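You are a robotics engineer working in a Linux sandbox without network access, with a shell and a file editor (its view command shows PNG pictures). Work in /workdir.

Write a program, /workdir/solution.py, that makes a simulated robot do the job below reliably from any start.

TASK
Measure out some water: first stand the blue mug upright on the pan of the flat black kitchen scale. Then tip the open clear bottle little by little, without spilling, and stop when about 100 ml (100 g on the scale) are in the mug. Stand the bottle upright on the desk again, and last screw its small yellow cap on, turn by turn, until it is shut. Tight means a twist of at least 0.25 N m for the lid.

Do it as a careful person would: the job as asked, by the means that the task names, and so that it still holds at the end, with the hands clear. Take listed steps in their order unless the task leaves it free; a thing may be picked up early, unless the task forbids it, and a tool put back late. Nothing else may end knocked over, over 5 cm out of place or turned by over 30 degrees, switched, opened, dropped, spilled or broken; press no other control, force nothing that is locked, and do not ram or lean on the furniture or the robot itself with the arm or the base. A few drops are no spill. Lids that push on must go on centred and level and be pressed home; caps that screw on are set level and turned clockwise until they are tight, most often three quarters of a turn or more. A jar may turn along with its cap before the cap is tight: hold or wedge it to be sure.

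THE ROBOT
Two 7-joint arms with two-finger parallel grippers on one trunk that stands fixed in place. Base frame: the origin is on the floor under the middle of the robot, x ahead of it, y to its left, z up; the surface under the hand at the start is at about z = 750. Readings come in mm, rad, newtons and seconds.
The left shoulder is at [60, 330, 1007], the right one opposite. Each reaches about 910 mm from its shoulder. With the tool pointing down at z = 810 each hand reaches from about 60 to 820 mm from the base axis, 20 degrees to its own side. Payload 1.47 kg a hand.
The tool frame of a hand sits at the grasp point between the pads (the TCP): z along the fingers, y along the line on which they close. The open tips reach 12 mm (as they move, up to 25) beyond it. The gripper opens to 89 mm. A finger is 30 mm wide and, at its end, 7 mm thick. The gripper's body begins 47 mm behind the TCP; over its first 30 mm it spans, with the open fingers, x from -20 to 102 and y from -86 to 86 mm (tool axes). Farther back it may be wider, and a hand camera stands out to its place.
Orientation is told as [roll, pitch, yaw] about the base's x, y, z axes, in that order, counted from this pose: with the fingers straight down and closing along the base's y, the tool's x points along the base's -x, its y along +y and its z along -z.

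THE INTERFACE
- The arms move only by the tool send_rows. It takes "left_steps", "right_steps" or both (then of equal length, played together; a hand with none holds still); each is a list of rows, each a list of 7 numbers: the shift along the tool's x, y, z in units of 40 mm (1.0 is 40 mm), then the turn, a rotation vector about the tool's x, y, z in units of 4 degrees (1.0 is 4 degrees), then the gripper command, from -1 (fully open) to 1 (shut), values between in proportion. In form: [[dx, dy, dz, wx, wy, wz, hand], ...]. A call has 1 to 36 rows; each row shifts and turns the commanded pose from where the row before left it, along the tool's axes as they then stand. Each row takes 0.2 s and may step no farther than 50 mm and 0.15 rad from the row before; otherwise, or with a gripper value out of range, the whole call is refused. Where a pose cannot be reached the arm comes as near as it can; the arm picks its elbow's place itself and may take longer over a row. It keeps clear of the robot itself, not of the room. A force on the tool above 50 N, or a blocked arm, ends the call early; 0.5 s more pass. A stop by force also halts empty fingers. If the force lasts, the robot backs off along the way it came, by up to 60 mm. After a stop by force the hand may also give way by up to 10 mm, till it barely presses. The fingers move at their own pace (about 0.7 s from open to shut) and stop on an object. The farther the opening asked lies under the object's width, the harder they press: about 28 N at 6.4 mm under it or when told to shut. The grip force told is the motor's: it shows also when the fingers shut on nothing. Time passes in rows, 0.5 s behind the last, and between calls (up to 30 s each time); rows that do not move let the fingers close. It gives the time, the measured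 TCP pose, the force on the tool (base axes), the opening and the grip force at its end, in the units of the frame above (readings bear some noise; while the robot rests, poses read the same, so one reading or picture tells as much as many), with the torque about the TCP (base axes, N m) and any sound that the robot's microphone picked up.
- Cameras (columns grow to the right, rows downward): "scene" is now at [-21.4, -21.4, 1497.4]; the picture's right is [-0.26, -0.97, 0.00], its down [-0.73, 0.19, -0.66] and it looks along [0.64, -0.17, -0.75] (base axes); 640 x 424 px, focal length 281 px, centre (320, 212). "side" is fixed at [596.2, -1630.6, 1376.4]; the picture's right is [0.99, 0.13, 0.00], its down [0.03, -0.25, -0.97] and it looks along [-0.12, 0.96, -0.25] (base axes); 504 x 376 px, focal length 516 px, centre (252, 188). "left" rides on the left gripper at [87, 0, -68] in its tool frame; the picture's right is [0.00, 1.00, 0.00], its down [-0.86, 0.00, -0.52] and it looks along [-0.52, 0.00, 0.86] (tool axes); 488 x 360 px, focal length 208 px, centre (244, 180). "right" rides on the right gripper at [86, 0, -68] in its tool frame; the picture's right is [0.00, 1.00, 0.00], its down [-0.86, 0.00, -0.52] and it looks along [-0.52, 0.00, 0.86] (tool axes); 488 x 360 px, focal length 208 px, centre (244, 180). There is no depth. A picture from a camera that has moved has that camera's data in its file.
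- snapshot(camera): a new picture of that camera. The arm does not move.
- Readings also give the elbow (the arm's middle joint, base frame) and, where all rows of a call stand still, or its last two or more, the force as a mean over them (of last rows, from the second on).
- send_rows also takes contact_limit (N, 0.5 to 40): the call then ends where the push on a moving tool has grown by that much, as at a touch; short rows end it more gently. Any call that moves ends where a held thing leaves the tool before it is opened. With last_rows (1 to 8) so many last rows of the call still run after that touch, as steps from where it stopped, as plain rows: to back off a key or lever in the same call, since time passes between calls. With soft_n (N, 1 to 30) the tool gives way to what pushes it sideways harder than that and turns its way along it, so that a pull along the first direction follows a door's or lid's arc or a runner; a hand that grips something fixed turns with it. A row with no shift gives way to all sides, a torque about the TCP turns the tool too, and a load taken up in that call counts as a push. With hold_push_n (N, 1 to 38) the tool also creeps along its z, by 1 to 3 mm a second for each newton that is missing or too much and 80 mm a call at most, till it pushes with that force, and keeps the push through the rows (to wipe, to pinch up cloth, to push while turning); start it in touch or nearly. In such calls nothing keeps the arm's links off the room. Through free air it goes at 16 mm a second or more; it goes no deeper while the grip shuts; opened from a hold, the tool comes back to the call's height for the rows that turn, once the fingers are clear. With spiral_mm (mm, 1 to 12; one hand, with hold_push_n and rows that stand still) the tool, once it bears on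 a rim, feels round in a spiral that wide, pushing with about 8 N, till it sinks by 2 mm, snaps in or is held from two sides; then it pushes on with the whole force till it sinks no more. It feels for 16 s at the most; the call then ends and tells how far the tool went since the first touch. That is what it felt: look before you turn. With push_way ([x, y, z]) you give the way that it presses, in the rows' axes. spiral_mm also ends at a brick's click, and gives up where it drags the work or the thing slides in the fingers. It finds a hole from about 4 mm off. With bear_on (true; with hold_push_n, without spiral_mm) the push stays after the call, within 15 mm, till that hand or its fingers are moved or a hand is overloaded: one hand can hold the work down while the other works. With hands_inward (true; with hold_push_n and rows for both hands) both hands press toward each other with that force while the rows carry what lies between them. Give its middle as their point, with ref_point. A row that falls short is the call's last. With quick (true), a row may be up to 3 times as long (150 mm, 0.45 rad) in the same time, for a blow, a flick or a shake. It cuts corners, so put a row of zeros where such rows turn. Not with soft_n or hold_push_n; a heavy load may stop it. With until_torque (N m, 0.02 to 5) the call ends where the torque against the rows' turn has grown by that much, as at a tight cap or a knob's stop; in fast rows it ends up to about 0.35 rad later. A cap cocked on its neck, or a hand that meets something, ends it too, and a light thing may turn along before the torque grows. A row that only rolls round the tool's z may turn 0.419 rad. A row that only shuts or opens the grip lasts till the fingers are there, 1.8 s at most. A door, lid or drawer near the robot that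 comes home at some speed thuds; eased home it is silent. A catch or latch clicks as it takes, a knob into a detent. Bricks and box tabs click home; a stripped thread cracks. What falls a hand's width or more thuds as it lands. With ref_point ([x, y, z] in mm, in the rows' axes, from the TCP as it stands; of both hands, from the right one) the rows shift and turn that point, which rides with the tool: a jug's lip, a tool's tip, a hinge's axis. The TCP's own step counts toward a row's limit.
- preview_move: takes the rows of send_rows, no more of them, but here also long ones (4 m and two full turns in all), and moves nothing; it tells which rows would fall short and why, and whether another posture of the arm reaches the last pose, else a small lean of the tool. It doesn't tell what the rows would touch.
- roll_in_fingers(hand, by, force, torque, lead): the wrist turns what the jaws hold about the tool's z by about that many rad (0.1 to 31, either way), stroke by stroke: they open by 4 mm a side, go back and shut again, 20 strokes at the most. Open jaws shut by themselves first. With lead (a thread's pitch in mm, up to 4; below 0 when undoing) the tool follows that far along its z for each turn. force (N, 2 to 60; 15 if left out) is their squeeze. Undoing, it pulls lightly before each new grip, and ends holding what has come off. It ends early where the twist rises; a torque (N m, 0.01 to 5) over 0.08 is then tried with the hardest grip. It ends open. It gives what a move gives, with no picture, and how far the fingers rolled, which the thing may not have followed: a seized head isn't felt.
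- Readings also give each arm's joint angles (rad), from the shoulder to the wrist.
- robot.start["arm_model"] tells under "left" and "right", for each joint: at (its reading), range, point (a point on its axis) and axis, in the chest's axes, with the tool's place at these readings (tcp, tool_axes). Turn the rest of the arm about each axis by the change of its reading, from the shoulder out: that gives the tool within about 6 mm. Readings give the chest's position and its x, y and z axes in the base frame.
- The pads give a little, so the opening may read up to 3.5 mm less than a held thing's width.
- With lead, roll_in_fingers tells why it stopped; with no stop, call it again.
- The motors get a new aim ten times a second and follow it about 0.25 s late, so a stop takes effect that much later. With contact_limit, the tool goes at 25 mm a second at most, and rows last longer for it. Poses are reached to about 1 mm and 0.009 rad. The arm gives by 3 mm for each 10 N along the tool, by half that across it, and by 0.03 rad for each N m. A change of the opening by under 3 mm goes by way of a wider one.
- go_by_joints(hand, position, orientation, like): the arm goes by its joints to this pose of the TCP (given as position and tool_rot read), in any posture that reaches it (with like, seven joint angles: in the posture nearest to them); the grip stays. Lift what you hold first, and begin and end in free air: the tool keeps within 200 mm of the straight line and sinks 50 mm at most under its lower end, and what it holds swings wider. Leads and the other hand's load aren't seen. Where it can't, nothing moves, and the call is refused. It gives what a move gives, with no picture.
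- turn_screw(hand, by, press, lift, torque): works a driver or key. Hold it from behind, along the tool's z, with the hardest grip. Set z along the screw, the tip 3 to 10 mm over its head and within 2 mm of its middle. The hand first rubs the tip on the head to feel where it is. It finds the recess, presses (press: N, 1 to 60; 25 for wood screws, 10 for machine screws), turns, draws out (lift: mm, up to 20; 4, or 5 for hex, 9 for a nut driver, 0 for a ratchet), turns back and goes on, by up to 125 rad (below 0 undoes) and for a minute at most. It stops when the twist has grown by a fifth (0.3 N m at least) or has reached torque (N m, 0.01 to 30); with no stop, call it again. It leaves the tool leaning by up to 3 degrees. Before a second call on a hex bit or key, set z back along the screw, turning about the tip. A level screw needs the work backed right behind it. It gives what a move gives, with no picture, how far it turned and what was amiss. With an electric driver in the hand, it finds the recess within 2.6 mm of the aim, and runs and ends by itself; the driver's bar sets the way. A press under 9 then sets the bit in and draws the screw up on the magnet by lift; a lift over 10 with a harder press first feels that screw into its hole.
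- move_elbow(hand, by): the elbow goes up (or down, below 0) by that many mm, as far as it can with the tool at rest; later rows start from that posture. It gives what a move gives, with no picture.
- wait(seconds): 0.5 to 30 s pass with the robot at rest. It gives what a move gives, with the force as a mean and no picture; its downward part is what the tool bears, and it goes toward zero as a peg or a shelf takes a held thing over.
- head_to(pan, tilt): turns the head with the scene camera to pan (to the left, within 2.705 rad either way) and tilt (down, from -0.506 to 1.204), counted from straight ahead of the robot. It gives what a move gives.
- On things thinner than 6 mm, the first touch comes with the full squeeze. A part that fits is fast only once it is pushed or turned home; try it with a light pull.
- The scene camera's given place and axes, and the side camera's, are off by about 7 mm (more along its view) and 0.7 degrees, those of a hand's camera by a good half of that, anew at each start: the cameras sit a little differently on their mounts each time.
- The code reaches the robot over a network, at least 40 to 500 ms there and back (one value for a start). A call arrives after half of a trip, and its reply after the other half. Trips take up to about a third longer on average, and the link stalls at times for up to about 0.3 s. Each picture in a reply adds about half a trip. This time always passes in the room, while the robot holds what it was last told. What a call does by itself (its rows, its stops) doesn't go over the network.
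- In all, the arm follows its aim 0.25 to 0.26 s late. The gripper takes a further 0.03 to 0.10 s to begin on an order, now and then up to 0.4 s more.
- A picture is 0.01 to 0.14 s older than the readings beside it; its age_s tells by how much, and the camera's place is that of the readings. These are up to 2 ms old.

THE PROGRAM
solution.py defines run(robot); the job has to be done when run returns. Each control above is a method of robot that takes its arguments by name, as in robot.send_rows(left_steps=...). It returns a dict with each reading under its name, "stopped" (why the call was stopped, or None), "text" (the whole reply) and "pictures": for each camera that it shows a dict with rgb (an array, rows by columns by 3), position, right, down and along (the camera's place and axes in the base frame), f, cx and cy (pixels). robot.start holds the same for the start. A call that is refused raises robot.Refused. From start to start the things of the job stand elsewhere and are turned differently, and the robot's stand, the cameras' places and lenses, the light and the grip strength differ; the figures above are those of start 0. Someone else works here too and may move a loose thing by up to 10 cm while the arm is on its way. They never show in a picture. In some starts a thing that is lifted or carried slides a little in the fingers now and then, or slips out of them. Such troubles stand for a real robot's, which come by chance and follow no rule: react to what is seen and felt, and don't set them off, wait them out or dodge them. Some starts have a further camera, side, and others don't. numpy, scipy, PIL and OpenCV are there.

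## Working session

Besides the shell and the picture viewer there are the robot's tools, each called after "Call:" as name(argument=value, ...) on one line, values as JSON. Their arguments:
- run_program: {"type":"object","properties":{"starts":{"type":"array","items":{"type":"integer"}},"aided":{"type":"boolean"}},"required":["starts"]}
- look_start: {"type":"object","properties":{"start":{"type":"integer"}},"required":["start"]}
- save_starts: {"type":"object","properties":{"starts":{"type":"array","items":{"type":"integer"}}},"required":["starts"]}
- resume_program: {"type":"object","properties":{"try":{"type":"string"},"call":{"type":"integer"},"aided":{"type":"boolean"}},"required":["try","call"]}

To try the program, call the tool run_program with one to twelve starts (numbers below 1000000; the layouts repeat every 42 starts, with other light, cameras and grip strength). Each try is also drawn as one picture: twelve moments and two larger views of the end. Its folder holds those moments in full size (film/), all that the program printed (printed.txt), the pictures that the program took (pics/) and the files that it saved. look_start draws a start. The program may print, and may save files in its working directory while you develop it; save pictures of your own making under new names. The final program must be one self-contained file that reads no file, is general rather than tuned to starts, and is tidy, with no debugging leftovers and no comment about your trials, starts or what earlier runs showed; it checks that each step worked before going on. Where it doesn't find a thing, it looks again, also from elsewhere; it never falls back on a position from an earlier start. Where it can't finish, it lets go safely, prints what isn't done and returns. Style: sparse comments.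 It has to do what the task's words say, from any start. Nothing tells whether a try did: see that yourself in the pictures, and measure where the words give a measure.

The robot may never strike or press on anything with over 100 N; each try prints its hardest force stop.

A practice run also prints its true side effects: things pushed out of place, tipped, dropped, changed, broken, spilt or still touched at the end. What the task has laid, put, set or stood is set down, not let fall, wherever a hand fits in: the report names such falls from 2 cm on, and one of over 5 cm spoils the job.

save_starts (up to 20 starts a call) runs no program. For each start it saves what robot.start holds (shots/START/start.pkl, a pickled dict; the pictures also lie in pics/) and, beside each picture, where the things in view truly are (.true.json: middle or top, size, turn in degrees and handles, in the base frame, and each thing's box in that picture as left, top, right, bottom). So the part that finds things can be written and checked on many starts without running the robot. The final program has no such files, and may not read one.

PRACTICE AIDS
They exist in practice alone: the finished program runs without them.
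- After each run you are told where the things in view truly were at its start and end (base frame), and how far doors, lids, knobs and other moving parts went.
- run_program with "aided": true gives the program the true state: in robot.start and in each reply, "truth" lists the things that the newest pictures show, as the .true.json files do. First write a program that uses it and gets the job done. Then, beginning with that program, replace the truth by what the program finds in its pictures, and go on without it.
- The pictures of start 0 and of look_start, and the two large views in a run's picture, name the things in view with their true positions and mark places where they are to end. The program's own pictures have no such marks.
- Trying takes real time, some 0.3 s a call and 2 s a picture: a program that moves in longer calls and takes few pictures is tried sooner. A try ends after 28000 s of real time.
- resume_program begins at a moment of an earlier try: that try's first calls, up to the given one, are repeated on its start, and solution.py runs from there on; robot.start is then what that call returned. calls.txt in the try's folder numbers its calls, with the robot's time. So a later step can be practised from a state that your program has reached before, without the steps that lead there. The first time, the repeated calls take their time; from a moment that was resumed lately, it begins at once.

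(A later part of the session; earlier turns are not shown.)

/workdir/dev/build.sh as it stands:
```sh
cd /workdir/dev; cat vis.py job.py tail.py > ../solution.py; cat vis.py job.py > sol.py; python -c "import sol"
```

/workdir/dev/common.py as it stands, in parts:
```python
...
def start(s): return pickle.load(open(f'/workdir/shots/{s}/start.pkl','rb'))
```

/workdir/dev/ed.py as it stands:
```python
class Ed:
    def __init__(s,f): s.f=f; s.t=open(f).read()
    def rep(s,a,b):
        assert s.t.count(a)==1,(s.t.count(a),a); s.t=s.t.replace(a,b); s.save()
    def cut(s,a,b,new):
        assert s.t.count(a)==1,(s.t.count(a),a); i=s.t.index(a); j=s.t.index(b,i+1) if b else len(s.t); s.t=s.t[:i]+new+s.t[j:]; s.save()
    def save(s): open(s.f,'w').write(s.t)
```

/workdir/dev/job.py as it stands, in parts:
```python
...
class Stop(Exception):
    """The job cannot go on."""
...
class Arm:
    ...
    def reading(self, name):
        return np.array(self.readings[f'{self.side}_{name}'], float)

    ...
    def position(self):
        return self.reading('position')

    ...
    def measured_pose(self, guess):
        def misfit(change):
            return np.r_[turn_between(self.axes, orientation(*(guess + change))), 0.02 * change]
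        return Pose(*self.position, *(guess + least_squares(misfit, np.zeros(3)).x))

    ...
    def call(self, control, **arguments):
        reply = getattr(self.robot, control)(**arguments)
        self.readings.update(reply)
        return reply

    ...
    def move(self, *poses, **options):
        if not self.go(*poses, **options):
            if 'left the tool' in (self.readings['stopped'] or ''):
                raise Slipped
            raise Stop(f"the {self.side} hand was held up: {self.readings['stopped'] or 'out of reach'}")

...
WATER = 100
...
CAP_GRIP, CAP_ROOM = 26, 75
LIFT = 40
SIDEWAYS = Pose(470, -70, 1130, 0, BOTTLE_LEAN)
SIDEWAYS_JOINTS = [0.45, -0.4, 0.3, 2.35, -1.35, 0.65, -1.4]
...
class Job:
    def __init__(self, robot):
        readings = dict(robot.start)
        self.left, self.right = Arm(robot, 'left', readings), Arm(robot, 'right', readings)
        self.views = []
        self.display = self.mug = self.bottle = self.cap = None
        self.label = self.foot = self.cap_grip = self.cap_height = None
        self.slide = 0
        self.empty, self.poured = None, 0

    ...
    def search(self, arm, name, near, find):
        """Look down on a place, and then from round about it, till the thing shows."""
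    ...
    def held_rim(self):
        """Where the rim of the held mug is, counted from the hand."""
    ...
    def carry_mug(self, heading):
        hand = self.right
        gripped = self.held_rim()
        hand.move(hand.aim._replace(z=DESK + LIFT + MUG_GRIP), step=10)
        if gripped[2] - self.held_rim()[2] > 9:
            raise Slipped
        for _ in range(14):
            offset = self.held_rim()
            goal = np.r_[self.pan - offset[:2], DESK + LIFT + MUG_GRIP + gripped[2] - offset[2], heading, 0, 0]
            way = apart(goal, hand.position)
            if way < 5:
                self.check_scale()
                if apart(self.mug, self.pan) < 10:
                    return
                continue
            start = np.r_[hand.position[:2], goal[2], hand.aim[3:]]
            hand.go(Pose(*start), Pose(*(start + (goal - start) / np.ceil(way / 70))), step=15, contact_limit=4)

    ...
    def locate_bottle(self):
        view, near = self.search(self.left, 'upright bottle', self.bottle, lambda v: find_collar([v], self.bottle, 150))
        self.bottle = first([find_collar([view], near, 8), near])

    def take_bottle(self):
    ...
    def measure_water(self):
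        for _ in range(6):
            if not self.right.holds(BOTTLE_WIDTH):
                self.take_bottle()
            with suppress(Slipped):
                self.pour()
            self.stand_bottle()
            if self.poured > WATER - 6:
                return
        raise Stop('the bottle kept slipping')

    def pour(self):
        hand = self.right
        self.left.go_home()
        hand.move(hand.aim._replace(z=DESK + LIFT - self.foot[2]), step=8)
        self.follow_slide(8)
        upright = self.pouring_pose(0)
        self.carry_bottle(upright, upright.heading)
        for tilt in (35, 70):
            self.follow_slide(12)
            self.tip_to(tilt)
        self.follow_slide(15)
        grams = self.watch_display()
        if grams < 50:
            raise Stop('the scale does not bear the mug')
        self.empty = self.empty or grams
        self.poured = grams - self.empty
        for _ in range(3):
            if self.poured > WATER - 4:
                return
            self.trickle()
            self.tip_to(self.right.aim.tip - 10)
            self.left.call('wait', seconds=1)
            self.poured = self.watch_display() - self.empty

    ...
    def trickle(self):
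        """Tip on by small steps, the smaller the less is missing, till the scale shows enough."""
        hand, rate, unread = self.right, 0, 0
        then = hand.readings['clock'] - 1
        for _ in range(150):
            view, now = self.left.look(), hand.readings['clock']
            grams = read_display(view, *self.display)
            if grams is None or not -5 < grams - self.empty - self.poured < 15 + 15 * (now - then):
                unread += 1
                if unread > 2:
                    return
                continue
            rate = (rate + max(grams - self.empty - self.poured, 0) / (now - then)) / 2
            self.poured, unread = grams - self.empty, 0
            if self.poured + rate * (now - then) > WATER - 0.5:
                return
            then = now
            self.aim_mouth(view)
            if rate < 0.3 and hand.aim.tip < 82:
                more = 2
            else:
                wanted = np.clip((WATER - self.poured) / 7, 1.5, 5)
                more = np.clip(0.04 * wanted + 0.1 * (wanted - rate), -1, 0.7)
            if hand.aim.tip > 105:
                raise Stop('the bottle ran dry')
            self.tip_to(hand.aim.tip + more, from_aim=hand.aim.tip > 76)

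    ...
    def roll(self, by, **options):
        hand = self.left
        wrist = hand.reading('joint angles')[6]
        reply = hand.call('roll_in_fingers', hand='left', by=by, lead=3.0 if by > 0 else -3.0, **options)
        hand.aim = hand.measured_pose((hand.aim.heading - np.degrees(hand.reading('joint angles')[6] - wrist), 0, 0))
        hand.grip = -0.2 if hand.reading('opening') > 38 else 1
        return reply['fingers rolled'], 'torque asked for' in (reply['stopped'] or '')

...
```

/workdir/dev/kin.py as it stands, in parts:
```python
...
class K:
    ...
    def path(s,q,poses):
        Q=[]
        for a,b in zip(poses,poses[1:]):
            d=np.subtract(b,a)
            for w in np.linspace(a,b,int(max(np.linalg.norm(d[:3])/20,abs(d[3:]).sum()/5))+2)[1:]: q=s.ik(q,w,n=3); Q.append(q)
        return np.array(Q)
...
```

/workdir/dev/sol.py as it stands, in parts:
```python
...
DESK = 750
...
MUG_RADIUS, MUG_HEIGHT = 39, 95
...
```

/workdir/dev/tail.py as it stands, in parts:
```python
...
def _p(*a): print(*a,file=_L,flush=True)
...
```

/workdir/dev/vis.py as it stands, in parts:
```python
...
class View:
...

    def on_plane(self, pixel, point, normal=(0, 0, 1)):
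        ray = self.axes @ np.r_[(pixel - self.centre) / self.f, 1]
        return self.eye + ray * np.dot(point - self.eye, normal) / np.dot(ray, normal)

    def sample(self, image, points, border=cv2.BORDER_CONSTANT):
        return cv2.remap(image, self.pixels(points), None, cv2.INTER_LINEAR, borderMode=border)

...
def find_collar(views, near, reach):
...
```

View /workdir/dev/m.png

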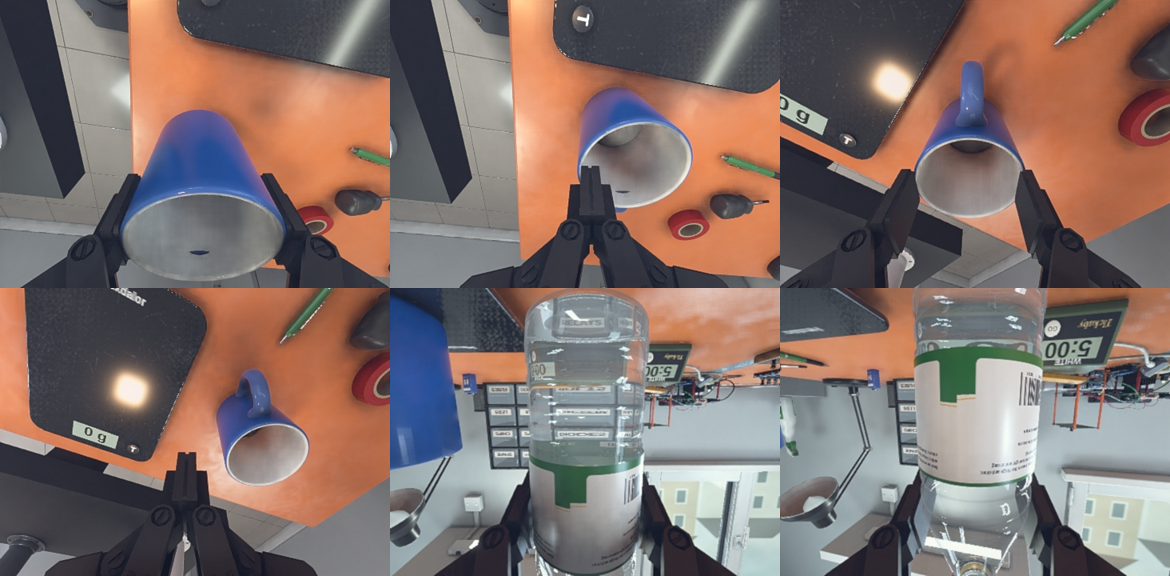

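```bash
cd /workdir/dev && cat > e.py <<'EOF'
from ed import Ed
j=Ed('job.py')
j.rep("LIFT = 40\n","LIFT = 33\n")
j.rep("""            offset = self.held_rim()
""","""            offset = self.held_rim()
            if self.right.position[2] + offset[2] < DESK + MUG_HEIGHT + 8:
                raise Slipped
""".replace('self.right','hand'))
EOF
python e.py && sh build.sh; python - <<'EOF'
import pickle
for s in (0,1,2,3,4,5): print(s,pickle.load(open(f'/workdir/shots/{s}/start.pkl','rb'))['left_position'])
EOF
cat > inj.py <<'EOF'

# ---- fault injection
_run2=run
def _once(cls,name,fn,times=1):
    old=getattr(cls,name); c=[0]
    def g(self,*a,**k):
        c[0]+=1
        return fn(old,c[0],self,*a,**k) if c[0]<=times else old(self,*a,**k)
    setattr(cls,name,g)
def _drop(old,n,self):
    h=self.left; h.move(h.aim._replace(z=DESK+CAP_GRIP+[60,110,160,250][n-1])); _p('  = INJECT drop 0')
    h.call('send_rows',left_steps=[[0,0,-.5,0,0,0,.1]]*3+[[0]*6+[1]]*3); return old(self)
def _crowd(old,n,self): return self.cap+[-10,-75]
def _cocked(old,n,self,by,**k):
    r,t=old(self,1.5,**k); return r,True
def _stop(old,n,self,*a,**k): raise Stop('injected')
def _late(m):
    def f(old,n,self,*a,**k):
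        if n==m: raise Stop('injected')
        return old(self,*a,**k)
    return f
def _moved(old,n,self):
    return old(self) and n!=4
def run(robot):
    x=robot.start['left_position'][0]
    k=int(np.argmin([abs(x-v) for v in KEYS]))
    if k in (0,4): _once(Job,'set_cap',_drop,4)
    if k==1: _once(Job,'free_spot',_crowd); _once(Job,'roll',_cocked); _once(Job,'bottle_in_place',_moved,4)
    if k==2: _once(Job,'aim_mouth',_late(20),20)
    if k==3: _once(Job,'tighten',_stop)
    _run2(robot)
EOF
```

```text
0 [337.4, 198.9, 1162.4]
1 [374.7, 113.9, 1182.6]
2 [364.7, 143.3, 1183.9]
3 [361.9, 149.5, 1187.6]
4 [351.3, 172.5, 1203.2]
5 [317.7, 229.0, 1157.5]
```

```bash
cd /workdir/dev && (cat vis.py job.py tail.py; echo "KEYS=[337.4,374.7,364.7,361.9,351.3]"; cat inj.py) > ../solution.py && python -c "
import sys; sys.path.insert(0,'..'); import solution"
```

```text
(no output)
```

Call:
run_program(starts=[0,1,2,3,4], aided=true)

```text
start 0: the program ran to its end; ended at 370 s after 275 calls; force stops 0; side effects: bottle/cap on the floor; bottle/cap was dropped, not set down; picture: runs/019_start0/film.png
truly, at the start (base frame, mm): mug middle [411.0, -317.0, 797.0], turned -129.0 degrees; kitchen scale pan top [498.0, -70.0, 768.0], turned -90.0 degrees; water bottle middle [540.0, 103.0, 856.0], turned -88.0 degrees; orange desk middle [717.0, 380.0, 375.0], turned -90.0 degrees; kitchen scale tare button middle [394.0, -125.0, 769.0], slid to -0.0 (shut 0.0, open 2.0); kitchen scale middle [480.0, -70.0, 759.0], turned -90.0 degrees; lid middle [450.0, 200.0, 756.0], turned -90.0 degrees
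truly, at the end (base frame, mm): mug middle [493.0, -87.0, 815.0], turned -110.0 degrees; kitchen scale pan top [498.0, -70.0, 768.0], turned -90.0 degrees; water bottle middle [415.0, 66.0, 856.0], turned -81.0 degrees; orange desk middle [717.0, 380.0, 375.0], turned -90.0 degrees; kitchen scale tare button middle [394.0, -125.0, 769.0], slid to -0.0 (shut 0.0, open 2.0); kitchen scale middle [480.0, -70.0, 759.0], turned -90.0 degrees; spare white queen middle [622.0, 355.0, 765.0], turned -90.0 degrees; clock lever middle [658.0, 130.0, 800.0], turned to 3.5 degrees (shut -4.0, open 4.0); clock start and pause key middle [615.0, 148.0, 767.0], slid to -0.0 (shut 0.0, open 2.0); spare black queen middle [647.0, 347.0, 765.0], turned -90.0 degrees; clock plus one minute key middle [615.0, 124.0, 767.0], slid to -0.0 (shut 0.0, open 2.0); wooden piece tray middle [632.0, 385.0, 757.0], turned -86.0 degrees; chess clock middle [645.0, 130.0, 773.0], turned -90.0 degrees; clock reset key middle [615.0, 100.0, 767.0], slid to -0.0 (shut 0.0, open 2.0)
truly, parts that move: kitchen scale tare button slides from 0 (shut) to 2 (open) mm: -0 at the start, -0 to -0 on the way, -0 at the end; clock lever turns from -4 (shut) to 4 (open) degrees: 3.5 at the start, 3.5 to 3.5 on the way, 3.5 at the end; tester ping key slides from 0 (shut) to 2 (open) mm: -0 at the start, -0 to -0 on the way, -0 at the end; tester clear key slides from 0 (shut) to 2 (open) mm: -0 at the start, -0 to -0 on the way, -0 at the end; clock plus one minute key slides from 0 (shut) to 2 (open) mm: -0 at the start, -0 to -0 on the way, -0 at the end; clock reset key slides from 0 (shut) to 2 (open) mm: -0 at the start, -0 to -0 on the way, -0 at the end; clock start and pause key slides from 0 (shut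) to 2 (open) mm: -0 at the start, -0 to -0 on the way, -0 at the end; top desk pedestal drawer slides from 0 (shut) to 455 (open) mm: 0 at the start, 0 to 0 on the way, 0 at the end
Stopped: the cap was not found. Not done: screwing the cap on; taking the hands away

start 1: the program ran to its end; ended at 414 s after 334 calls; force stops 0; side effects: none; picture: runs/019_start1/film.png
truly, at the start (base frame, mm): mug middle [587.0, -328.0, 797.0], turned 84.0 degrees; kitchen scale pan top [548.0, -120.0, 768.0], turned -90.0 degrees; water bottle middle [588.0, 38.0, 856.0], turned 70.0 degrees; orange desk middle [767.0, 330.0, 375.0], turned -90.0 degrees; kitchen scale tare button middle [444.0, -175.0, 769.0], slid to -0.0 (shut 0.0, open 2.0); kitchen scale middle [530.0, -120.0, 759.0], turned -90.0 degrees; lid middle [500.0, 150.0, 756.0], turned -90.0 degrees
truly, at the end (base frame, mm): mug middle [566.0, -123.0, 815.0], turned -1.0 degrees; kitchen scale pan top [548.0, -120.0, 768.0], turned -90.0 degrees; water bottle middle [435.0, 32.0, 856.0], turned 71.0 degrees; orange desk middle [767.0, 330.0, 375.0], turned -90.0 degrees; lid middle [500.0, 146.0, 756.0], turned -44.0 degrees; kitchen scale tare button middle [444.0, -175.0, 769.0], slid to -0.0 (shut 0.0, open 2.0); kitchen scale middle [530.0, -120.0, 759.0], turned -90.0 degrees; spare white queen middle [672.0, 305.0, 765.0], turned -90.0 degrees; wooden piece tray middle [682.0, 335.0, 757.0], turned -86.0 degrees; spare black queen middle [697.0, 297.0, 765.0], turned -90.0 degrees
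truly, parts that move: kitchen scale tare button slides from 0 (shut) to 2 (open) mm: -0 at the start, -0 to -0 on the way, -0 at the end; clock plus one minute key slides from 0 (shut) to 2 (open) mm: -0 at the start, -0 to -0 on the way, -0 at the end; clock lever turns from -4 (shut) to 4 (open) degrees: 3.5 at the start, 3.5 to 3.5 on the way, 3.5 at the end; clock start and pause key slides from 0 (shut) to 2 (open) mm: -0 at the start, -0 to -0 on the way, -0 at the end; clock reset key slides from 0 (shut) to 2 (open) mm: -0 at the start, -0 to -0 on the way, -0 at the end; top right parts cabinet drawer slides from 0 (shut) to 125 (open) mm: 0 at the start, 0 to 0 on the way, 0 at the end; top desk pedestal drawer slides from 0 (shut) to 455 (open) mm: 0 at the start, 0 to 0 on the way, 0 at the end; tester clear key slides from 0 (shut) to 2 (open) mm: -0 at the start, -0 to -0 on the way, -0 at the end
Stopped: the left hand was held up: out of reach. Not done: screwing the cap on; taking the hands away

start 2: the program ran to its end; ended at 239 s after 149 calls; force stops 0; side effects: none; picture: runs/019_start2/film.png
truly, at the start (base frame, mm): mug middle [402.0, -312.0, 797.0], turned -70.0 degrees; kitchen scale pan top [498.0, -70.0, 768.0], turned -90.0 degrees; water bottle middle [413.0, 89.0, 856.0], turned 102.0 degrees; orange desk middle [717.0, 380.0, 375.0], turned -90.0 degrees; kitchen scale tare button middle [394.0, -125.0, 769.0], slid to -0.0 (shut 0.0, open 2.0); kitchen scale middle [480.0, -70.0, 759.0], turned -90.0 degrees; lid middle [450.0, 200.0, 756.0], turned -90.0 degrees
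truly, at the end (base frame, mm): mug middle [506.0, -85.0, 815.0], turned -70.0 degrees; kitchen scale pan top [498.0, -70.0, 768.0], turned -90.0 degrees; water bottle middle [408.0, 69.0, 856.0], turned 113.0 degrees; orange desk middle [717.0, 380.0, 375.0], turned -90.0 degrees; lid middle [450.0, 200.0, 756.0], turned -90.0 degrees; kitchen scale middle [480.0, -70.0, 759.0], turned -90.0 degrees; spare white queen middle [622.0, 355.0, 765.0], turned -90.0 degrees; clock lever middle [658.0, 130.0, 800.0], turned to 3.5 degrees (shut -4.0, open 4.0); clock start and pause key middle [615.0, 148.0, 767.0], slid to -0.0 (shut 0.0, open 2.0); spare black queen middle [647.0, 347.0, 765.0], turned -90.0 degrees; clock plus one minute key middle [615.0, 124.0, 767.0], slid to -0.0 (shut 0.0, open 2.0); wooden piece tray middle [632.0, 385.0, 757.0], turned -86.0 degrees; chess clock middle [645.0, 130.0, 773.0], turned -90.0 degrees; clock reset key middle [615.0, 100.0, 767.0], slid to -0.0 (shut 0.0, open 2.0)
truly, parts that move: kitchen scale tare button slides from 0 (shut) to 2 (open) mm: -0 at the start, -0 to -0 on the way, -0 at the end; clock lever turns from -4 (shut) to 4 (open) degrees: 3.5 at the start, 3.5 to 3.5 on the way, 3.5 at the end; clock reset key slides from 0 (shut) to 2 (open) mm: -0 at the start, -0 to -0 on the way, -0 at the end; clock start and pause key slides from 0 (shut) to 2 (open) mm: -0 at the start, -0 to -0 on the way, -0 at the end; clock plus one minute key slides from 0 (shut) to 2 (open) mm: -0 at the start, -0 to -0 on the way, -0 at the end; tester ping key slides from 0 (shut) to 2 (open) mm: -0 at the start, -0 to -0 on the way, -0 at the end; tester clear key slides from 0 (shut) to 2 (open) mm: -0 at the start, -0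 to -0 on the way, -0 at the end
Stopped: injected. Not done: pouring 100 g and standing the bottle; screwing the cap on; taking the hands away

start 3: the program ran to its end; ended at 316 s after 193 calls; force stops 0; side effects: none; picture: runs/019_start3/film.png
truly, at the start (base frame, mm): mug middle [392.0, -294.0, 797.0], turned -63.0 degrees; kitchen scale pan top [448.0, -120.0, 768.0], turned -90.0 degrees; water bottle middle [475.0, 158.0, 856.0], turned -26.0 degrees; orange desk middle [666.0, 330.0, 375.0], turned -90.0 degrees; kitchen scale tare button middle [344.0, -175.0, 769.0], slid to -0.0 (shut 0.0, open 2.0); kitchen scale middle [430.0, -120.0, 759.0], turned -90.0 degrees; lid middle [400.0, 150.0, 756.0], turned -90.0 degrees
truly, at the end (base frame, mm): mug middle [457.0, -134.0, 815.0], turned -60.0 degrees; kitchen scale pan top [448.0, -120.0, 768.0], turned -90.0 degrees; water bottle middle [377.0, 18.0, 856.0], turned -8.0 degrees; orange desk middle [666.0, 330.0, 375.0], turned -90.0 degrees; lid middle [377.0, 18.0, 963.0], turned -151.0 degrees; kitchen scale tare button middle [344.0, -175.0, 769.0], slid to -0.0 (shut 0.0, open 2.0); kitchen scale middle [430.0, -120.0, 759.0], turned -90.0 degrees; spare white queen middle [572.0, 305.0, 765.0], turned -90.0 degrees; spare black queen middle [597.0, 297.0, 765.0], turned -90.0 degrees; wooden piece tray middle [582.0, 335.0, 757.0], turned -86.0 degrees; clock lever middle [608.0, 80.0, 800.0], turned to 3.5 degrees (shut -4.0, open 4.0); clock start and pause key middle [565.0, 98.0, 767.0], slid to -0.0 (shut 0.0, open 2.0); chess clock middle [595.0, 80.0, 773.0], turned -90.0 degrees; white serial lead middle [687.0, 222.0, 755.0]
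truly, parts that move: kitchen scale tare button slides from 0 (shut) to 2 (open) mm: -0 at the start, -0 to -0 on the way, -0 at the end; clock lever turns from -4 (shut) to 4 (open) degrees: 3.5 at the start, 3.5 to 3.5 on the way, 3.5 at the end; clock reset key slides from 0 (shut) to 2 (open) mm: -0 at the start, -0 to -0 on the way, -0 at the end; tester clear key slides from 0 (shut) to 2 (open) mm: -0 at the start, -0 to -0 on the way, -0 at the end; clock start and pause key slides from 0 (shut) to 2 (open) mm: -0 at the start, -0 to -0 on the way, -0 at the end; clock plus one minute key slides from 0 (shut) to 2 (open) mm: -0 at the start, -0 to -0 on the way, -0 at the end; tester ping key slides from 0 (shut) to 2 (open) mm: -0 at the start, -0 to -0 on the way, -0 at the end
Stopped: injected. Not done: screwing the cap on; taking the hands away

start 4: the program ran to its end; ended at 467 s after 280 calls; force stops 0; side effects: bottle/cap was dropped, not set down; picture: runs/019_start4/film.png
truly, at the start (base frame, mm): mug middle [388.0, -212.0, 797.0], turned -2.0 degrees; kitchen scale pan top [498.0, -70.0, 768.0], turned -90.0 degrees; water bottle middle [500.0, 123.0, 856.0], turned 54.0 degrees; orange desk middle [717.0, 380.0, 375.0], turned -90.0 degrees; kitchen scale tare button middle [394.0, -125.0, 769.0], slid to -0.0 (shut 0.0, open 2.0); kitchen scale middle [480.0, -70.0, 759.0], turned -90.0 degrees
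truly, at the end (base frame, mm): mug middle [517.0, -72.0, 815.0], turned -1.0 degrees; kitchen scale pan top [498.0, -70.0, 768.0], turned -90.0 degrees; water bottle middle [412.0, 66.0, 856.0], turned 55.0 degrees; orange desk middle [717.0, 380.0, 375.0], turned -90.0 degrees; lid middle [412.0, 66.0, 960.0], turned 46.0 degrees; kitchen scale tare button middle [394.0, -125.0, 769.0], slid to -0.0 (shut 0.0, open 2.0); kitchen scale middle [480.0, -70.0, 759.0], turned -90.0 degrees; spare white queen middle [622.0, 355.0, 765.0], turned -90.0 degrees; clock lever middle [658.0, 130.0, 800.0], turned to 3.5 degrees (shut -4.0, open 4.0); clock start and pause key middle [615.0, 148.0, 767.0], slid to -0.0 (shut 0.0, open 2.0); spare black queen middle [647.0, 347.0, 765.0], turned -90.0 degrees; clock plus one minute key middle [615.0, 124.0, 767.0], slid to -0.0 (shut 0.0, open 2.0); wooden piece tray middle [632.0, 385.0, 757.0], turned -86.0 degrees; chess clock middle [645.0, 130.0, 773.0], turned -90.0 degrees; clock reset key middle [615.0, 100.0, 767.0], slid to -0.0 (shut 0.0, open 2.0)
truly, parts that move: kitchen scale tare button slides from 0 (shut) to 2 (open) mm: -0 at the start, -0 to -0 on the way, -0 at the end; clock lever turns from -4 (shut) to 4 (open) degrees: 3.5 at the start, 3.5 to 3.5 on the way, 3.5 at the end; tester ping key slides from 0 (shut) to 2 (open) mm: -0 at the start, -0 to -0 on the way, -0 at the end; tester clear key slides from 0 (shut) to 2 (open) mm: -0 at the start, -0 to -0 on the way, -0 at the end; clock plus one minute key slides from 0 (shut) to 2 (open) mm: -0 at the start, -0 to -0 on the way, -0 at the end; clock reset key slides from 0 (shut) to 2 (open) mm: -0 at the start, -0 to -0 on the way, -0 at the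 end; clock start and pause key slides from 0 (shut) to 2 (open) mm: -0 at the start, -0 to -0 on the way, -0 at the end; top desk pedestal drawer slides from 0 (shut) to 455 (open) mm: 0 at the start, 0 to 0 on the way, 0 at the end
Done: 99 g of water are in the mug and the bottle is shut.
```

```bash
cd /workdir && python dev/dig.py '019*' | sed -E 's/^ g .*(( [0-9None]+){9})$/ g..\1/' | cut -c1-900; for s in 0 4; do grep -E 'INJECT|snap left search<take_cap' runs/019_start$s/log.txt | sed -E "s/.*\('lid', ([^)]*)\).*/\1/"; done
```

```text
== 019_start0
 g.. 387 391 393 392 390 391 395 397 399
 rim 20 20 20 20 22 20 20 22 | label 68 68 68 68 67 67 67 | min cal=265 rim=0.6 handle=0.8 display=0.96 rimH=0.53 collar=0.1 label=0.25 displayP=0.95 held_collarP=0.27 rimP=0.51 cap=0.26 capH=0.19 TH=0
  62:release_mug@842.6 185:set_bottle_down@849.7 209:cap=None(0.00) 227:_drop@946.3 <heard: thud> 231:cap=None(0.00) 248:_drop@995.2 <heard: thud, thud, thud, thud> 252:cap=None(0.00) 256:cap=None(0.01) 258:cap=None(0.00) 260:cap=None(0.02) 262:cap=None(0.02) 264:cap=None(0.00) 266:cap=None(0.00)
== 019_start1
 g.. 391 392 395 397 399 396 398 401 404
 rim 24 22 22 24 24 24 24 | label 64 64 63 64 63 63 62 62 62 | min cal=218 rim=0.72 handle=0.92 display=0.96 rimH=0.53 collar=0.08 label=0.26 displayP=0.95 held_collarP=0.27 rimP=0.67 cap=0.28 capH=0.21
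  49:release_mug@841.0 pv pv 268:set_bottle_down@849.6 281:set_bottle_down@851.0 312:set_cap@986.7 313:set_cap@980.5 <the left tool went since the first touch: [1.3, -1.9, -6.3] stopped in row 3 (left hand): it sank an> 314:roll1.501 2@979.3 315:roll-3.002: 2 stopped: it has come off its thread and is still held@986.1 322:release_cap@774.9 325:take_cap@1025.4 <left hand out of reach, approached as far as the arm can: row 17 (row 17: the arm would meet the oth> 328:stand_clear@1077.0 <left hand out of reach, approached as far as the arm can: row 3 (row 3: the arm would meet the other>
== 019_start2
 g.. 307 314 321 330 337 343 347 354 360
 rim 22 22 22 22 22 22 22 | label 64 64 64 64 64 64 64 | min cal=240 rim=0.79 handle=0.85 display=0.97 rimH=0.76 collar=0.16 label=0.22 displayP=0.96 held_collarP=0.26 rimP=0.53 cap=0.29
  50:release_mug@841.6 137:set_bottle_down@858.9
== 019_start3
 g.. 379 385 389 386 387 388 394 397 399
 rim 22 22 22 22 22 22 | label 64 64 64 64 64 63 64 | min cal=196 rim=0.79 handle=0.88 rimH=0.77 collar=0.07 label=0.22 display=0.97 displayP=0.96 held_collarP=0.27 rimP=0.66 cap=0.28 capH=0.22
  47:release_mug@841.6 150:stand_bottle@1108.3 <left hand out of reach, approached as far as the arm can: row 4 (row 4: the arm is stretched; short > 156:set_bottle_down@850.3 182:set_cap@981.8 183:release_cap@981.8
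== 019_start4
 g.. 380 383 380 381 386 391 395 398 399
 rim 22 22 22 22 22 22 | label 65 65 65 64 65 64 63 | min cal=280 rim=0.76 handle=0.91 display=0.96 rimH=0.64 collar=0.09 label=0.27 displayP=0.96 held_collarP=0.27 rimP=0.62 cap=0.23 capH=0.19 TH=0
  47:release_mug@842.0 59 go_by_joints REFUSED it found no way there; nothing moved 151:stand_bottle@1114.2 <left hand out of reach, approached as far as the arm can: row 4 (row 4: the arm is stretched; short > 157:set_bottle_down@848.4 181:cap=None(0.00) 199:_drop@945.3 <heard: thud> 203:cap=None(0.00) 220:_drop@994.9 <heard: thud> 224:cap=None(0.00) 241:_drop@1087.3 <heard: thud> 245:cap=None(0.00) 267:set_cap@982.2 268:roll4.259T@979.7 270:tighten@980.0
[450.0, 200.0, 756.0], 0
  = INJECT drop 0
[426.0, 260.0, 756.0], 0
  = INJECT drop 0
[350.0, 297.0, 756.0], 180
  = INJECT drop 0
256 snap left search<take_cap ('mug', [493.0, -87.0, 815.0], 0) ('water bottle', [415.0, 66.0, 857.0], 0)
258 snap left search<take_cap ('mug', [493.0, -87.0, 815.0], 0) ('water bottle', [415.0, 66.0, 857.0], 0)
260 snap left search<take_cap ('mug', [493.0, -87.0, 815.0], 0) ('water bottle', [415.0, 66.0, 857.0], 0)
262 snap left search<take_cap ('mug', [493.0, -87.0, 815.0], 0) ('water bottle', [415.0, 66.0, 857.0], 0)
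264 snap left search<take_cap ('mug', [493.0, -87.0, 815.0], 0) ('water bottle', [415.0, 66.0, 857.0], 0)
266 snap left search<take_cap ('mug', [493.0, -87.0, 815.0], 0) ('water bottle', [415.0, 66.0, 857.0], 0)
[450.0, 200.0, 756.0], 0
  = INJECT drop 0
[443.0, 204.0, 756.0], 0
  = INJECT drop 0
[380.0, 269.0, 756.0], 180
  = INJECT drop 0
[370.0, 270.0, 756.0], 0
  = INJECT drop 0
[370.0, 269.0, 756.0], 0
```

```bash
cd /workdir && grep -E '^(28[5-9]|29.|3..) ' runs/019_start1/log.txt | grep -v snap | sed -E 's/ F \[[^]]*\]//; s/ +/ /g' | cut -c1-230
```

```text
286 release_cap<cap_bottle l 319.4 [439.8, 280.8, 1120.6] [-0.2 0. 29.9] o 52.8 q [ 0.7 -0.4 -0.5 1.9 -0.2 1.5 -2.3]
287 take_cap<cap_bottle l 325.6 [440.8, 280.4, 1120.1] [ -0.1 0. -138.7] o 52.8 q [ 0.2 -0.3 -0. 1.9 -0. 1.5 0.9]
288 search<take_cap l 327.6 [455.3, 114.9, 1028.0] [ -0.3 0. -138.8] o 52.8 q [ 0.3 -0.1 0.2 2. 0. 1.3 1.2]
290 take_cap<cap_bottle l 330.1 [502.0, 148.6, 887.8] [ 0.3 0.3 -139.1] o 52.8 q [ 0.3 0.1 0.1 2.1 -0. 0.9 1.1]
292 take_cap<cap_bottle l 331.8 [497.1, 152.4, 803.7] [ 0.1 -0.4 -139.1] o 52.8 q [ 0.3 0.3 0.1 2.2 -0. 0.7 1.1]
294 take_cap<cap_bottle l 333.0 [497.0, 148.8, 790.3] [ -0.1 0.1 -138.6] o 52.8 q [ 0.3 0.3 0.1 2.2 -0.1 0.6 1.2]
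295 take_cap<cap_bottle l 333.8 [498.7, 149.7, 789.3] [ -0.1 0. -138.6] o 52.8 q [ 0.3 0.3 0.1 2.2 -0.1 0.6 1.2]
296 take_cap<cap_bottle l 335.5 [499.3, 150.5, 776.9] [ -0.1 0. -139.1] o 52.8 q [ 0.3 0.3 0.1 2.2 -0. 0.6 1.1]
297 take_cap<cap_bottle l 336.9 [499.7, 151.1, 777.1] [ 0. 0. -139.1] o 31.2 q [ 0.3 0.3 0.1 2.2 -0. 0.6 1.1]
299 take_cap<cap_bottle l 338.5 [498.0, 150.2, 796.2] [ 0. 0. -138.6] o 31.2 q [ 0.3 0.3 0.1 2.2 -0. 0.6 1.1]
301 take_cap<cap_bottle l 340.9 [495.7, 151.6, 1023.2] [ -0.1 0. -138.6] o 31.2 q [ 0.3 -0. 0.1 1.9 0. 1.3 1.1]
302 set_cap<cap_bottle l 343.0 [380.9, 31.3, 1024.3] [ 0.3 0.2 179.8] o 31.2 q [ 0.5 -0.1 0.2 2. 0. 1.2 0.7]
303 search<locate_bottle l 343.8 [378.4, 31.4, 1025.6] [ -0.1 0.4 179.9] o 31.2 q [ 0.5 -0.1 0.3 2. 0. 1.3 0.7]
306 set_cap<cap_bottle l 345.5 [433.5, 34.7, 1001.7] [ -0.2 -0.2 180. ] o 31.2 q [ 0.5 0. 0.2 1.9 -0. 1.2 0.7]
307 set_cap<cap_bottle l 346.4 [435.2, 33.4, 1001.7] [ 0.2 -0.3 179.9] o 31.2 q [0.4 0. 0.2 1.9 0. 1.2 0.7]
308 set_cap<cap_bottle l 347.2 [436.1, 33.2, 994.9] [ -0.1 0.3 -179.6] o 31.2 q [ 0.5 0. 0.2 1.9 -0. 1.2 0.7]
309 set_cap<cap_bottle l 348.0 [436.1, 35.4, 994.5] [ 0.2 -0.3 179.9] o 31.2 q [0.4 0. 0.2 1.9 0. 1.2 0.7]
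310 set_cap<cap_bottle l 348.9 [434.4, 33.5, 994.7] [ -0.1 0.3 179.9] o 31.2 q [ 0.5 0. 0.2 2. -0. 1.2 0.7]
311 set_cap<cap_bottle l 349.7 [435.9, 34.6, 994.5] [ -0.2 -0.2 180. ] o 31.2 q [ 0.4 0. 0.2 1.9 -0. 1.2 0.7]
312 set_cap<cap_bottle l 351.5 [435.3, 32.8, 986.7] [ 0.3 0.2 179.9] o 31.2 q [ 0.4 0. 0.2 2. -0. 1.2 0.7] stopped in row 6 (left hand): the force on the tool changed by as much as was asked; the commanded pose now lies on the row
313 set_cap<cap_bottle l 356.9 [436.7, 32.0, 980.5] [ -0.2 -0.3 180. ] o 31.2 q [ 0.4 0. 0.2 2. -0. 1.2 0.7] the left tool went since the first touch: [1.3, -1.9, -6.3] stopped in row 3 (left hand): it sank and bears again, or is 
314 roll<_cocked roll_in_fingers l 363.9 [436.3, 32.5, 979.3] [ 0.2 -0.2 94.1] o 47.3 q [ 0.4 0. 0.3 2. -0. 1.1 -0.8] fingers rolled: 1.501 strokes: 2
315 roll<g roll_in_fingers l 372.6 [436.4, 31.7, 986.1] [ -0.5 0.2 -94.2] o 31.4 q [ 0.5 0. 0.2 1.9 -0. 1.2 2.2] fingers rolled: -3.002 strokes: 2 stopped: it has come off its thread and is still held
316 tighten<cap_bottle l 373.7 [436.4, 31.8, 985.9] [ -0.5 0.2 -94.2] o 31.4 q [ 0.5 0. 0.2 1.9 -0. 1.2 2.2]
317 tighten<cap_bottle l 376.3 [436.4, 31.6, 993.0] [ -0.5 0.2 -94.2] o 31.4 q [ 0.5 0. 0.2 1.9 -0. 1.2 2.2]
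318 release_cap<cap_bottle l 378.3 [436.2, 30.6, 1001.4] [ -0.5 0.2 -94.2] o 31.4 q [ 0.5 0. 0.2 1.9 -0. 1.2 2.2]
319 release_cap<cap_bottle l 379.2 [435.6, 28.8, 1024.6] [ -0.6 0.3 -94.2] o 31.4 q [ 0.5 0. 0.2 1.9 -0. 1.3 2.2]
320 release_cap<cap_bottle l 380.8 [498.3, 152.5, 1028.3] [ -0.1 0.1 -94.2] o 31.4 q [ 0.3 -0. 0.1 1.9 0. 1.3 1.9]
321 release_cap<cap_bottle l 383.0 [500.8, 152.2, 803.9] [ 0.2 0.1 -94.1] o 31.4 q [ 0.3 0.3 0.1 2.2 -0. 0.7 1.9]
322 release_cap<cap_bottle l 386.1 [497.3, 148.0, 774.9] [ 0. -0.4 -94.1] o 31.4 q [ 0.3 0.3 0.1 2.2 -0. 0.6 1.9] stopped in row 11 (left hand): the force on the tool changed by as much as was asked; the commanded pose now lies on
323 release_cap<cap_bottle l 387.5 [497.4, 148.0, 774.9] [ 0. -0.4 -94.1] o 52.6 q [ 0.3 0.3 0.1 2.2 -0. 0.6 1.9]
324 release_cap<cap_bottle l 389.9 [495.5, 148.4, 1027.6] [ 0. -0.4 -94.1] o 52.6 q [ 0.3 -0. 0.1 1.9 0. 1.3 1.9]
325 take_cap<cap_bottle l 395.8 [498.9, 147.6, 1025.4] [ 0.2 -0.3 18.5] o 52.6 q [-1.6 -1.2 1.1 1.8 1.1 1.9 3.1] left hand out of reach, approached as far as the arm can: row 17 (row 17: the arm would meet the other arm; short by 
326 release_cap l 396.9 [498.6, 147.4, 1025.4] [ 0.1 -0.3 18.4] o 52.6 q [-1.6 -1.2 1.1 1.8 1.1 1.9 3.1]
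327 stand_clear<empty_right_hand l 398.3 [498.6, 147.4, 1025.4] [ 0.1 -0.3 18.4] o 89.2 q [-1.6 -1.2 1.1 1.8 1.1 1.9 3.1]
328 stand_clear<empty_right_hand l 399.5 [496.5, 148.4, 1077.0] [ 0.1 -0.3 18.4] o 89.2 q [-1.7 -1.2 1. 1.6 1.1 2.1 3.1] left hand out of reach, approached as far as the arm can: row 3 (row 3: the arm would meet the other arm; sho
329 stand_clear<empty_right_hand go_by_joints l 406.4 [439.9, 279.6, 1119.7] [-0.2 0. 29.8] o 89.2 q [ 0.7 -0.4 -0.5 1.9 -0.1 1.5 -2.3]
330 leave_bottle<stand_clear r 407.6 [430.8, 32.2, 850.8] [ -0.7 -68.1 0.8] o 88.8 q [ 0.7 0.3 0.4 2.4 -1.9 1.1 -0.5]
331 leave_bottle<stand_clear r 409.2 [366.1, 33.2, 874.3] [ -0.6 -68.1 0.4] o 88.8 q [ 0.7 0.2 0.5 2.5 -1.7 1.2 -0.6]
332 leave_bottle<stand_clear r 410.9 [334.9, 34.7, 941.1] [ 0.8 -68.2 -0.7] o 88.8 q [ 0.8 -0. 0.6 2.5 -1.5 1.1 -0.7]
333 leave_bottle<stand_clear r 412.3 [330.0, 33.8, 999.0] [ -0.4 -67.6 -0.1] o 88.8 q [ 0.8 -0.2 0.6 2.5 -1.3 1.1 -0.9]
334 leave_bottle<stand_clear r 414.0 [325.0, 35.3, 1069.8] [ 0.5 -68.2 -0.8] o 88.8 q [ 0.8 -0.3 0.5 2.4 -1.2 1.1 -1.1]
```

```bash
cd /workdir/dev && cat > e.py <<'EOF'
from ed import Ed
j=Ed('job.py')
j.rep("""        hand.aim = hand.measured_pose((hand.aim.heading - np.degrees(hand.reading('joint angles')[6] - wrist), 0, 0))
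""","""        heading = hand.aim.heading + np.degrees(hand.reading('joint angles')[6] - wrist)
        hand.aim = hand.measured_pose((heading, 0, 0))
""")
EOF
python e.py && sh build.sh; ls ../runs/019_start4/pics | tail -n 4; ls ../runs/019_start4; python - <<'EOF'
import glob,re,json
f=sorted(glob.glob('/workdir/shots/0/pics/*scene*.true.json'))[0]; d=json.load(open(f)); d=d if isinstance(d,list) else d['things']; print([t for t in d if t['name'] in('mug','water bottle')])
for d in sorted(glob.glob('/workdir/runs/01[678]*')):
    t=0;G=[];z=0
    for l in open(d+'/log.txt'):
        m=re.search(r' [lr] ([0-9.]+) \[',l)
        if m and not l.startswith(' '): t=float(m[1])
        m=re.search(r'read_display ([34]\d\d) ',l)
        if m: G.append((t,int(m[1])))
    if not G: continue
    t0=next(t for t,g in G if g>300)
    print(d[-3:],[(round(a[0]-t0,1),round(b[0]-t0,1),a[1],b[1]) for a,b in zip(G,G[1:]) if b[1]<a[1]],end='; ')
EOF
```

```text
300_left.json
300_left.png
301_left.json
301_left.png
calls.txt
film
film.png
log.txt
pics
printed.txt
solution.py
[{'name': 'mug', 'centre': [411.0, -317.0, 797.0], 'size': [116.0, 78.0, 95.0], 'yaw': -129.0, 'tilt': 0, 'foot_top_z': [750.0, 845.0], 'handles': [[377.0, -359.0, 805.0]], 'box': [356, 216, 395, 254]}, {'name': 'water bottle', 'centre': [540.0, 103.0, 856.0], 'size': [64.0, 64.0, 213.0], 'yaw': -88.0, 'tilt': 0, 'foot_top_z': [750.0, 963.0], 'box': [213, 193, 245, 250]}]
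132 [(17.3, 18.5, 386, 384), (18.5, 19.7, 384, 383)]; 136 [(26.5, 28.3, 392, 389)]; 137 [(20.4, 21.3, 392, 388)]; 138 [(20.5, 21.8, 385, 381)]; 139 [(24.1, 25.6, 394, 391)]; 140 [(27.7, 31.2, 399, 396)]; 141 [(20.2, 21.1, 390, 389), (21.1, 22.2, 389, 385)]; 142 [(20.8, 22.2, 386, 383)]; 143 [(17.5, 18.5, 386, 383)]; 144 []; 175 [(22.7, 23.5, 393, 392), (23.5, 24.4, 392, 389)]; 177 [(21.5, 22.7, 389, 385)]; 187 [(17.9, 19.1, 386, 383)]; 188 [(20.0, 21.1, 388, 385)]; 189 [(20.8, 21.9, 387, 384)]; 190 [(28.7, 31.8, 399, 397)]; 192 [(25.0, 27.9, 398, 396)]; 193 [(25.1, 28.0, 399, 397)]; 194 [(28.6, 31.5, 399, 397)]; 195 [(33.9, 37.6, 400, 397)]; 196 [(16.6, 17.7, 382, 379)]; 233 [(20.5, 21.8, 391, 387)]; 239 [(24.5, 28.0, 397, 394)]; 240 [(20.3, 21.5, 392, 388)]; 241 [(25.9, 29.7, 398, 395)]; 244 [(17.0, 17.9, 387, 383)]; 245 [(27.5, 30.5, 400, 398)]; 246 [(28.4, 31.7, 399, 396)]; 247 [(27.0, 28.2, 396, 392)]; 248 []; 249 [(19.9, 21.1, 387, 383)]; 250 [(21.0, 22.4, 391, 388)]; 251 [(19.1, 20.9, 383, 380)]; 
```

```bash
cd /workdir/dev && cat > e.py <<'EOF'
from ed import Ed
j=Ed('job.py')
j.rep("self.poured > WATER - 4","self.poured > WATER - 5")
j.rep("> WATER - 0.5","> WATER - 1.5")
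j.rep("""        view, near = self.search(self.left, 'upright bottle', self.bottle, lambda v: find_collar([v], self.bottle, 150))
""","""        view, near = self.search(self.left, 'upright bottle', self.bottle,
                                 lambda v: find_collar([v], self.bottle, 150))
""")
j.rep("raise Stop('the bottle kept slipping')","raise Stop(f'only {self.poured} g got into the mug')")
EOF
python e.py; cat > final.sh <<'EOF'
cd /workdir/dev; cat vis.py job.py | grep -vE '^\s+\w+\.[sn]=' > ../solution.py; python -m py_compile ../solution.py
EOF
sh build.sh; sh final.sh; python -m pyflakes ../solution.py 2>&1 | head; awk 'length>120{print FNR": "length}' ../solution.py; grep -nE '\.s ?=|\.n ?=|open\(' ../solution.py; wc -l ../solution.py; python - <<'EOF'
import ast,re
t=open('/workdir/solution.py').read()
for n in ast.walk(ast.parse(t)):
    if isinstance(n,ast.FunctionDef):
        if len(re.findall(r'\b'+n.name+r'\b',t))<2: print('unused',n.name)
        st={x.id for x in ast.walk(n) if isinstance(x,ast.Name) and isinstance(x.ctx,ast.Store)}|{a.arg for a in n.args.args}; ld={x.id for x in ast.walk(n) if isinstance(x,ast.Name) and isinstance(x.ctx,ast.Load)}
        if st-ld-{'_','self'}: print(n.name,st-ld)
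for c in set(re.findall(r'\b[A-Z][A-Z_]{2,}\b',t)):
    if len(re.findall(r'\b'+c+r'\b',t))<2 and 'cv2.'+c not in t: print(c)
EOF
sed -n '/def stand_bottle/,$p' ../solution.py
```

```text
python3.13: No module named pyflakes
1029 ../solution.py
unused run
unused on_plane
unused __str__
ZXY
    def stand_bottle(self):
        """Stand the bottle on the desk and take a fresh hold of it there."""
        hand = self.right
        with suppress(Slipped):
            if hand.aim.tip > 70:
                self.tip_to(70)
            self.left.go_home()
            self.cap = first([find_cap(self.left.look(), self.cap, 130), self.cap])
            if hand.aim.tip > 2:
                self.tip_to(0)
            self.follow_slide(60)
        if hand.holds(BOTTLE_WIDTH) and (apart(hand.position, self.bottle) > 15 or self.poured):
            spot = self.free_spot()
            with suppress(Slipped):
                self.carry_bottle(spot, easy_heading(spot))
        self.set_bottle_down()

    def set_bottle_down(self):
        hand = self.right
        held = hand.reading('opening') > 20
        if held:
            hand.touch_down(DESK + BOTTLE_GRIP - 25)
        self.bottle = hand.position[:2] + self.foot[0] * unit(hand.aim.heading)
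        if held:
            hand.set_grip(-0.8)
            hand.go(hand.aim._replace(z=DESK + BOTTLE_GRIP, lean=BOTTLE_LEAN, tip=0), contact_limit=3)
        if not (held and self.grip_bottle()):
            self.leave_bottle()

    # The cap

    @property
    def cap_heading(self):
        """The left hand's heading that keeps its camera away from the bottle."""
        return np.clip(azimuth(self.bottle - self.cap) % 360 - 20, 60, 290)

    def cap_bottle(self):
        for _ in range(8):
            if not self.right.holds(BOTTLE_WIDTH):
                self.take_bottle()
            with suppress(Slipped):
                if self.take_cap() and self.set_cap() and self.tighten():
                    return
            self.release_cap()
        raise Stop('the cap did not go on')

    def take_cap(self):
        hand = self.left
        hand.grip = -0.2
        hand.move(hand.aim._replace(heading=self.cap_heading, lean=0))
        self.cap = self.search(hand, 'cap', self.cap, lambda v: find_cap(v, self.cap, 220))[1]
        if room_for_cap(self.cap, self.bottle, self.right.aim.heading) < CAP_ROOM:
            self.stand_bottle()
            return False
        heading = self.cap_heading
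        for above in (140, 55):
            hand.move(Pose(*self.cap, hand.aim.z, heading), Pose(*self.cap, DESK + above, heading))
            seen = find_cap(hand.look(), self.cap, 30)
            if seen is None or apart(seen, self.cap) > 6:
                return False
            self.cap = (self.cap + seen) / 2
        hand.settle(Pose(*self.cap, DESK + CAP_GRIP + 14, heading))
        hand.touch_down(DESK + CAP_GRIP)
        hand.set_grip(1)
        self.cap_grip, self.cap_height = self.held_cap(), hand.position[2]
        hand.move(hand.aim._replace(z=DESK + CAP_GRIP + 20), step=8)
        self.check_cap()
        hand.rise()
        return True

    def held_cap(self):
        """Where the held cap shows, in the tool's axes."""
        hand = self.left
        seen = find_cap(hand.look(), hand.position, 20, hand.position[2] - CAP_GRIP + CAP_HEIGHT / 2)
        if seen is None or not hand.holds(2 * CAP_RADIUS):
            raise Slipped
        return np.r_[seen - hand.position[:2], 0] @ hand.axes

    def check_cap(self):
        if apart(self.held_cap(), self.cap_grip) > 4:
            raise Slipped

    def set_cap(self):
        hand = self.left
        hand.move(looking_at(self.bottle, OVERHEAD, 180))
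        self.locate_bottle()
        self.check_cap()
        seat = self.cap_height + BOTTLE_HEIGHT - 6.5
        hand.settle(Pose(*self.bottle, seat + 18, 180), 2)
        hand.settle(Pose(*self.bottle, seat + 11, 180), 0.8)
        if not hand.touch_down(seat - 8):
            return False
        if hand.position[2] > seat + 3:
            hand.call('send_rows', left_steps=[[0] * 6 + [1]] * 3, hold_push_n=6, spiral_mm=4)
            hand.aim = hand.measured_pose(hand.aim[3:])
        return hand.position[2] < seat + 4 and hand.holds(2 * CAP_RADIUS)

    def roll(self, by, **options):
        hand = self.left
        wrist = hand.reading('joint angles')[6]
        reply = hand.call('roll_in_fingers', hand='left', by=by, lead=3.0 if by > 0 else -3.0, **options)
        heading = hand.aim.heading + np.degrees(hand.reading('joint angles')[6] - wrist)
        hand.aim = hand.measured_pose((heading, 0, 0))
        hand.grip = -0.2 if hand.reading('opening') > 38 else 1
        return reply['fingers rolled'], 'torque asked for' in (reply['stopped'] or '')

    def tighten(self):
        """Turn the cap till it is tight, and try it with a light pull; one that binds early is cocked."""
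        hand, turned = self.left, 0
        for _ in range(3):
            rolled, tight = self.roll(12.0, torque=0.4)
            turned += rolled
            if tight and turned < 2:
                self.roll(-turned - 1.5)
                turned, tight = 0, False
            hand.set_grip(1)
            seated = hand.aim
            if hand.pulls_free():
                return False
            hand.move(seated)
            if tight:
                return True
        raise Stop('the cap did not get tight')

    def release_cap(self):
        hand = self.left
        if hand.holds(2 * CAP_RADIUS) and hand.pulls_free():
            if apart(hand.position, self.cap) > 10:
                hand.rise()
                hand.move(Pose(*self.cap, OVERHEAD, hand.aim.heading))
            hand.move(hand.aim._replace(z=min(hand.aim.z, DESK + 55)))
            hand.touch_down(DESK + CAP_GRIP - 3)
        hand.set_grip(-0.2)
        hand.rise()

    def stand_clear(self):
        self.left.set_grip(-1)
        self.left.go_home()
        self.leave_bottle()

    def empty_right_hand(self):
        if self.right.holds(BOTTLE_WIDTH):
            if self.right.position[2] > DESK + BOTTLE_GRIP + 5:
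                self.stand_bottle()
            self.stand_clear()
        else:
            self.release_mug()


def run(robot):
    job = Job(robot)
    steps = [('finding the things', job.survey), ('standing the mug on the scale', job.place_mug),
             ('pouring 100 g and standing the bottle', job.measure_water),
             ('screwing the cap on', job.cap_bottle), ('taking the hands away', job.stand_clear)]
    troubles = Stop, robot.Refused
    for i, (_, step) in enumerate(steps):
        try:
            step()
        except troubles as reason:
            print(f'Stopped: {reason}. Not done: ' + '; '.join(name for name, _ in steps[i:]))
            for let_go in (job.release_cap, job.empty_right_hand):
                with suppress(*troubles):
                    let_go()
            return
    print(f'Done: {job.poured} g of water are in the mug and the bottle is shut.')
```

```bash
cd /workdir/dev && cat > e.py <<'EOF'
from ed import Ed
v=Ed('vis.py')
v.cut("    def on_plane","    def sample","")
EOF
python e.py; (cat vis.py job.py tail.py; echo "KEYS=[337.4,374.7,364.7,361.9,351.3]"; cat inj.py) > ../solution.py
```

```text
(no output)
```

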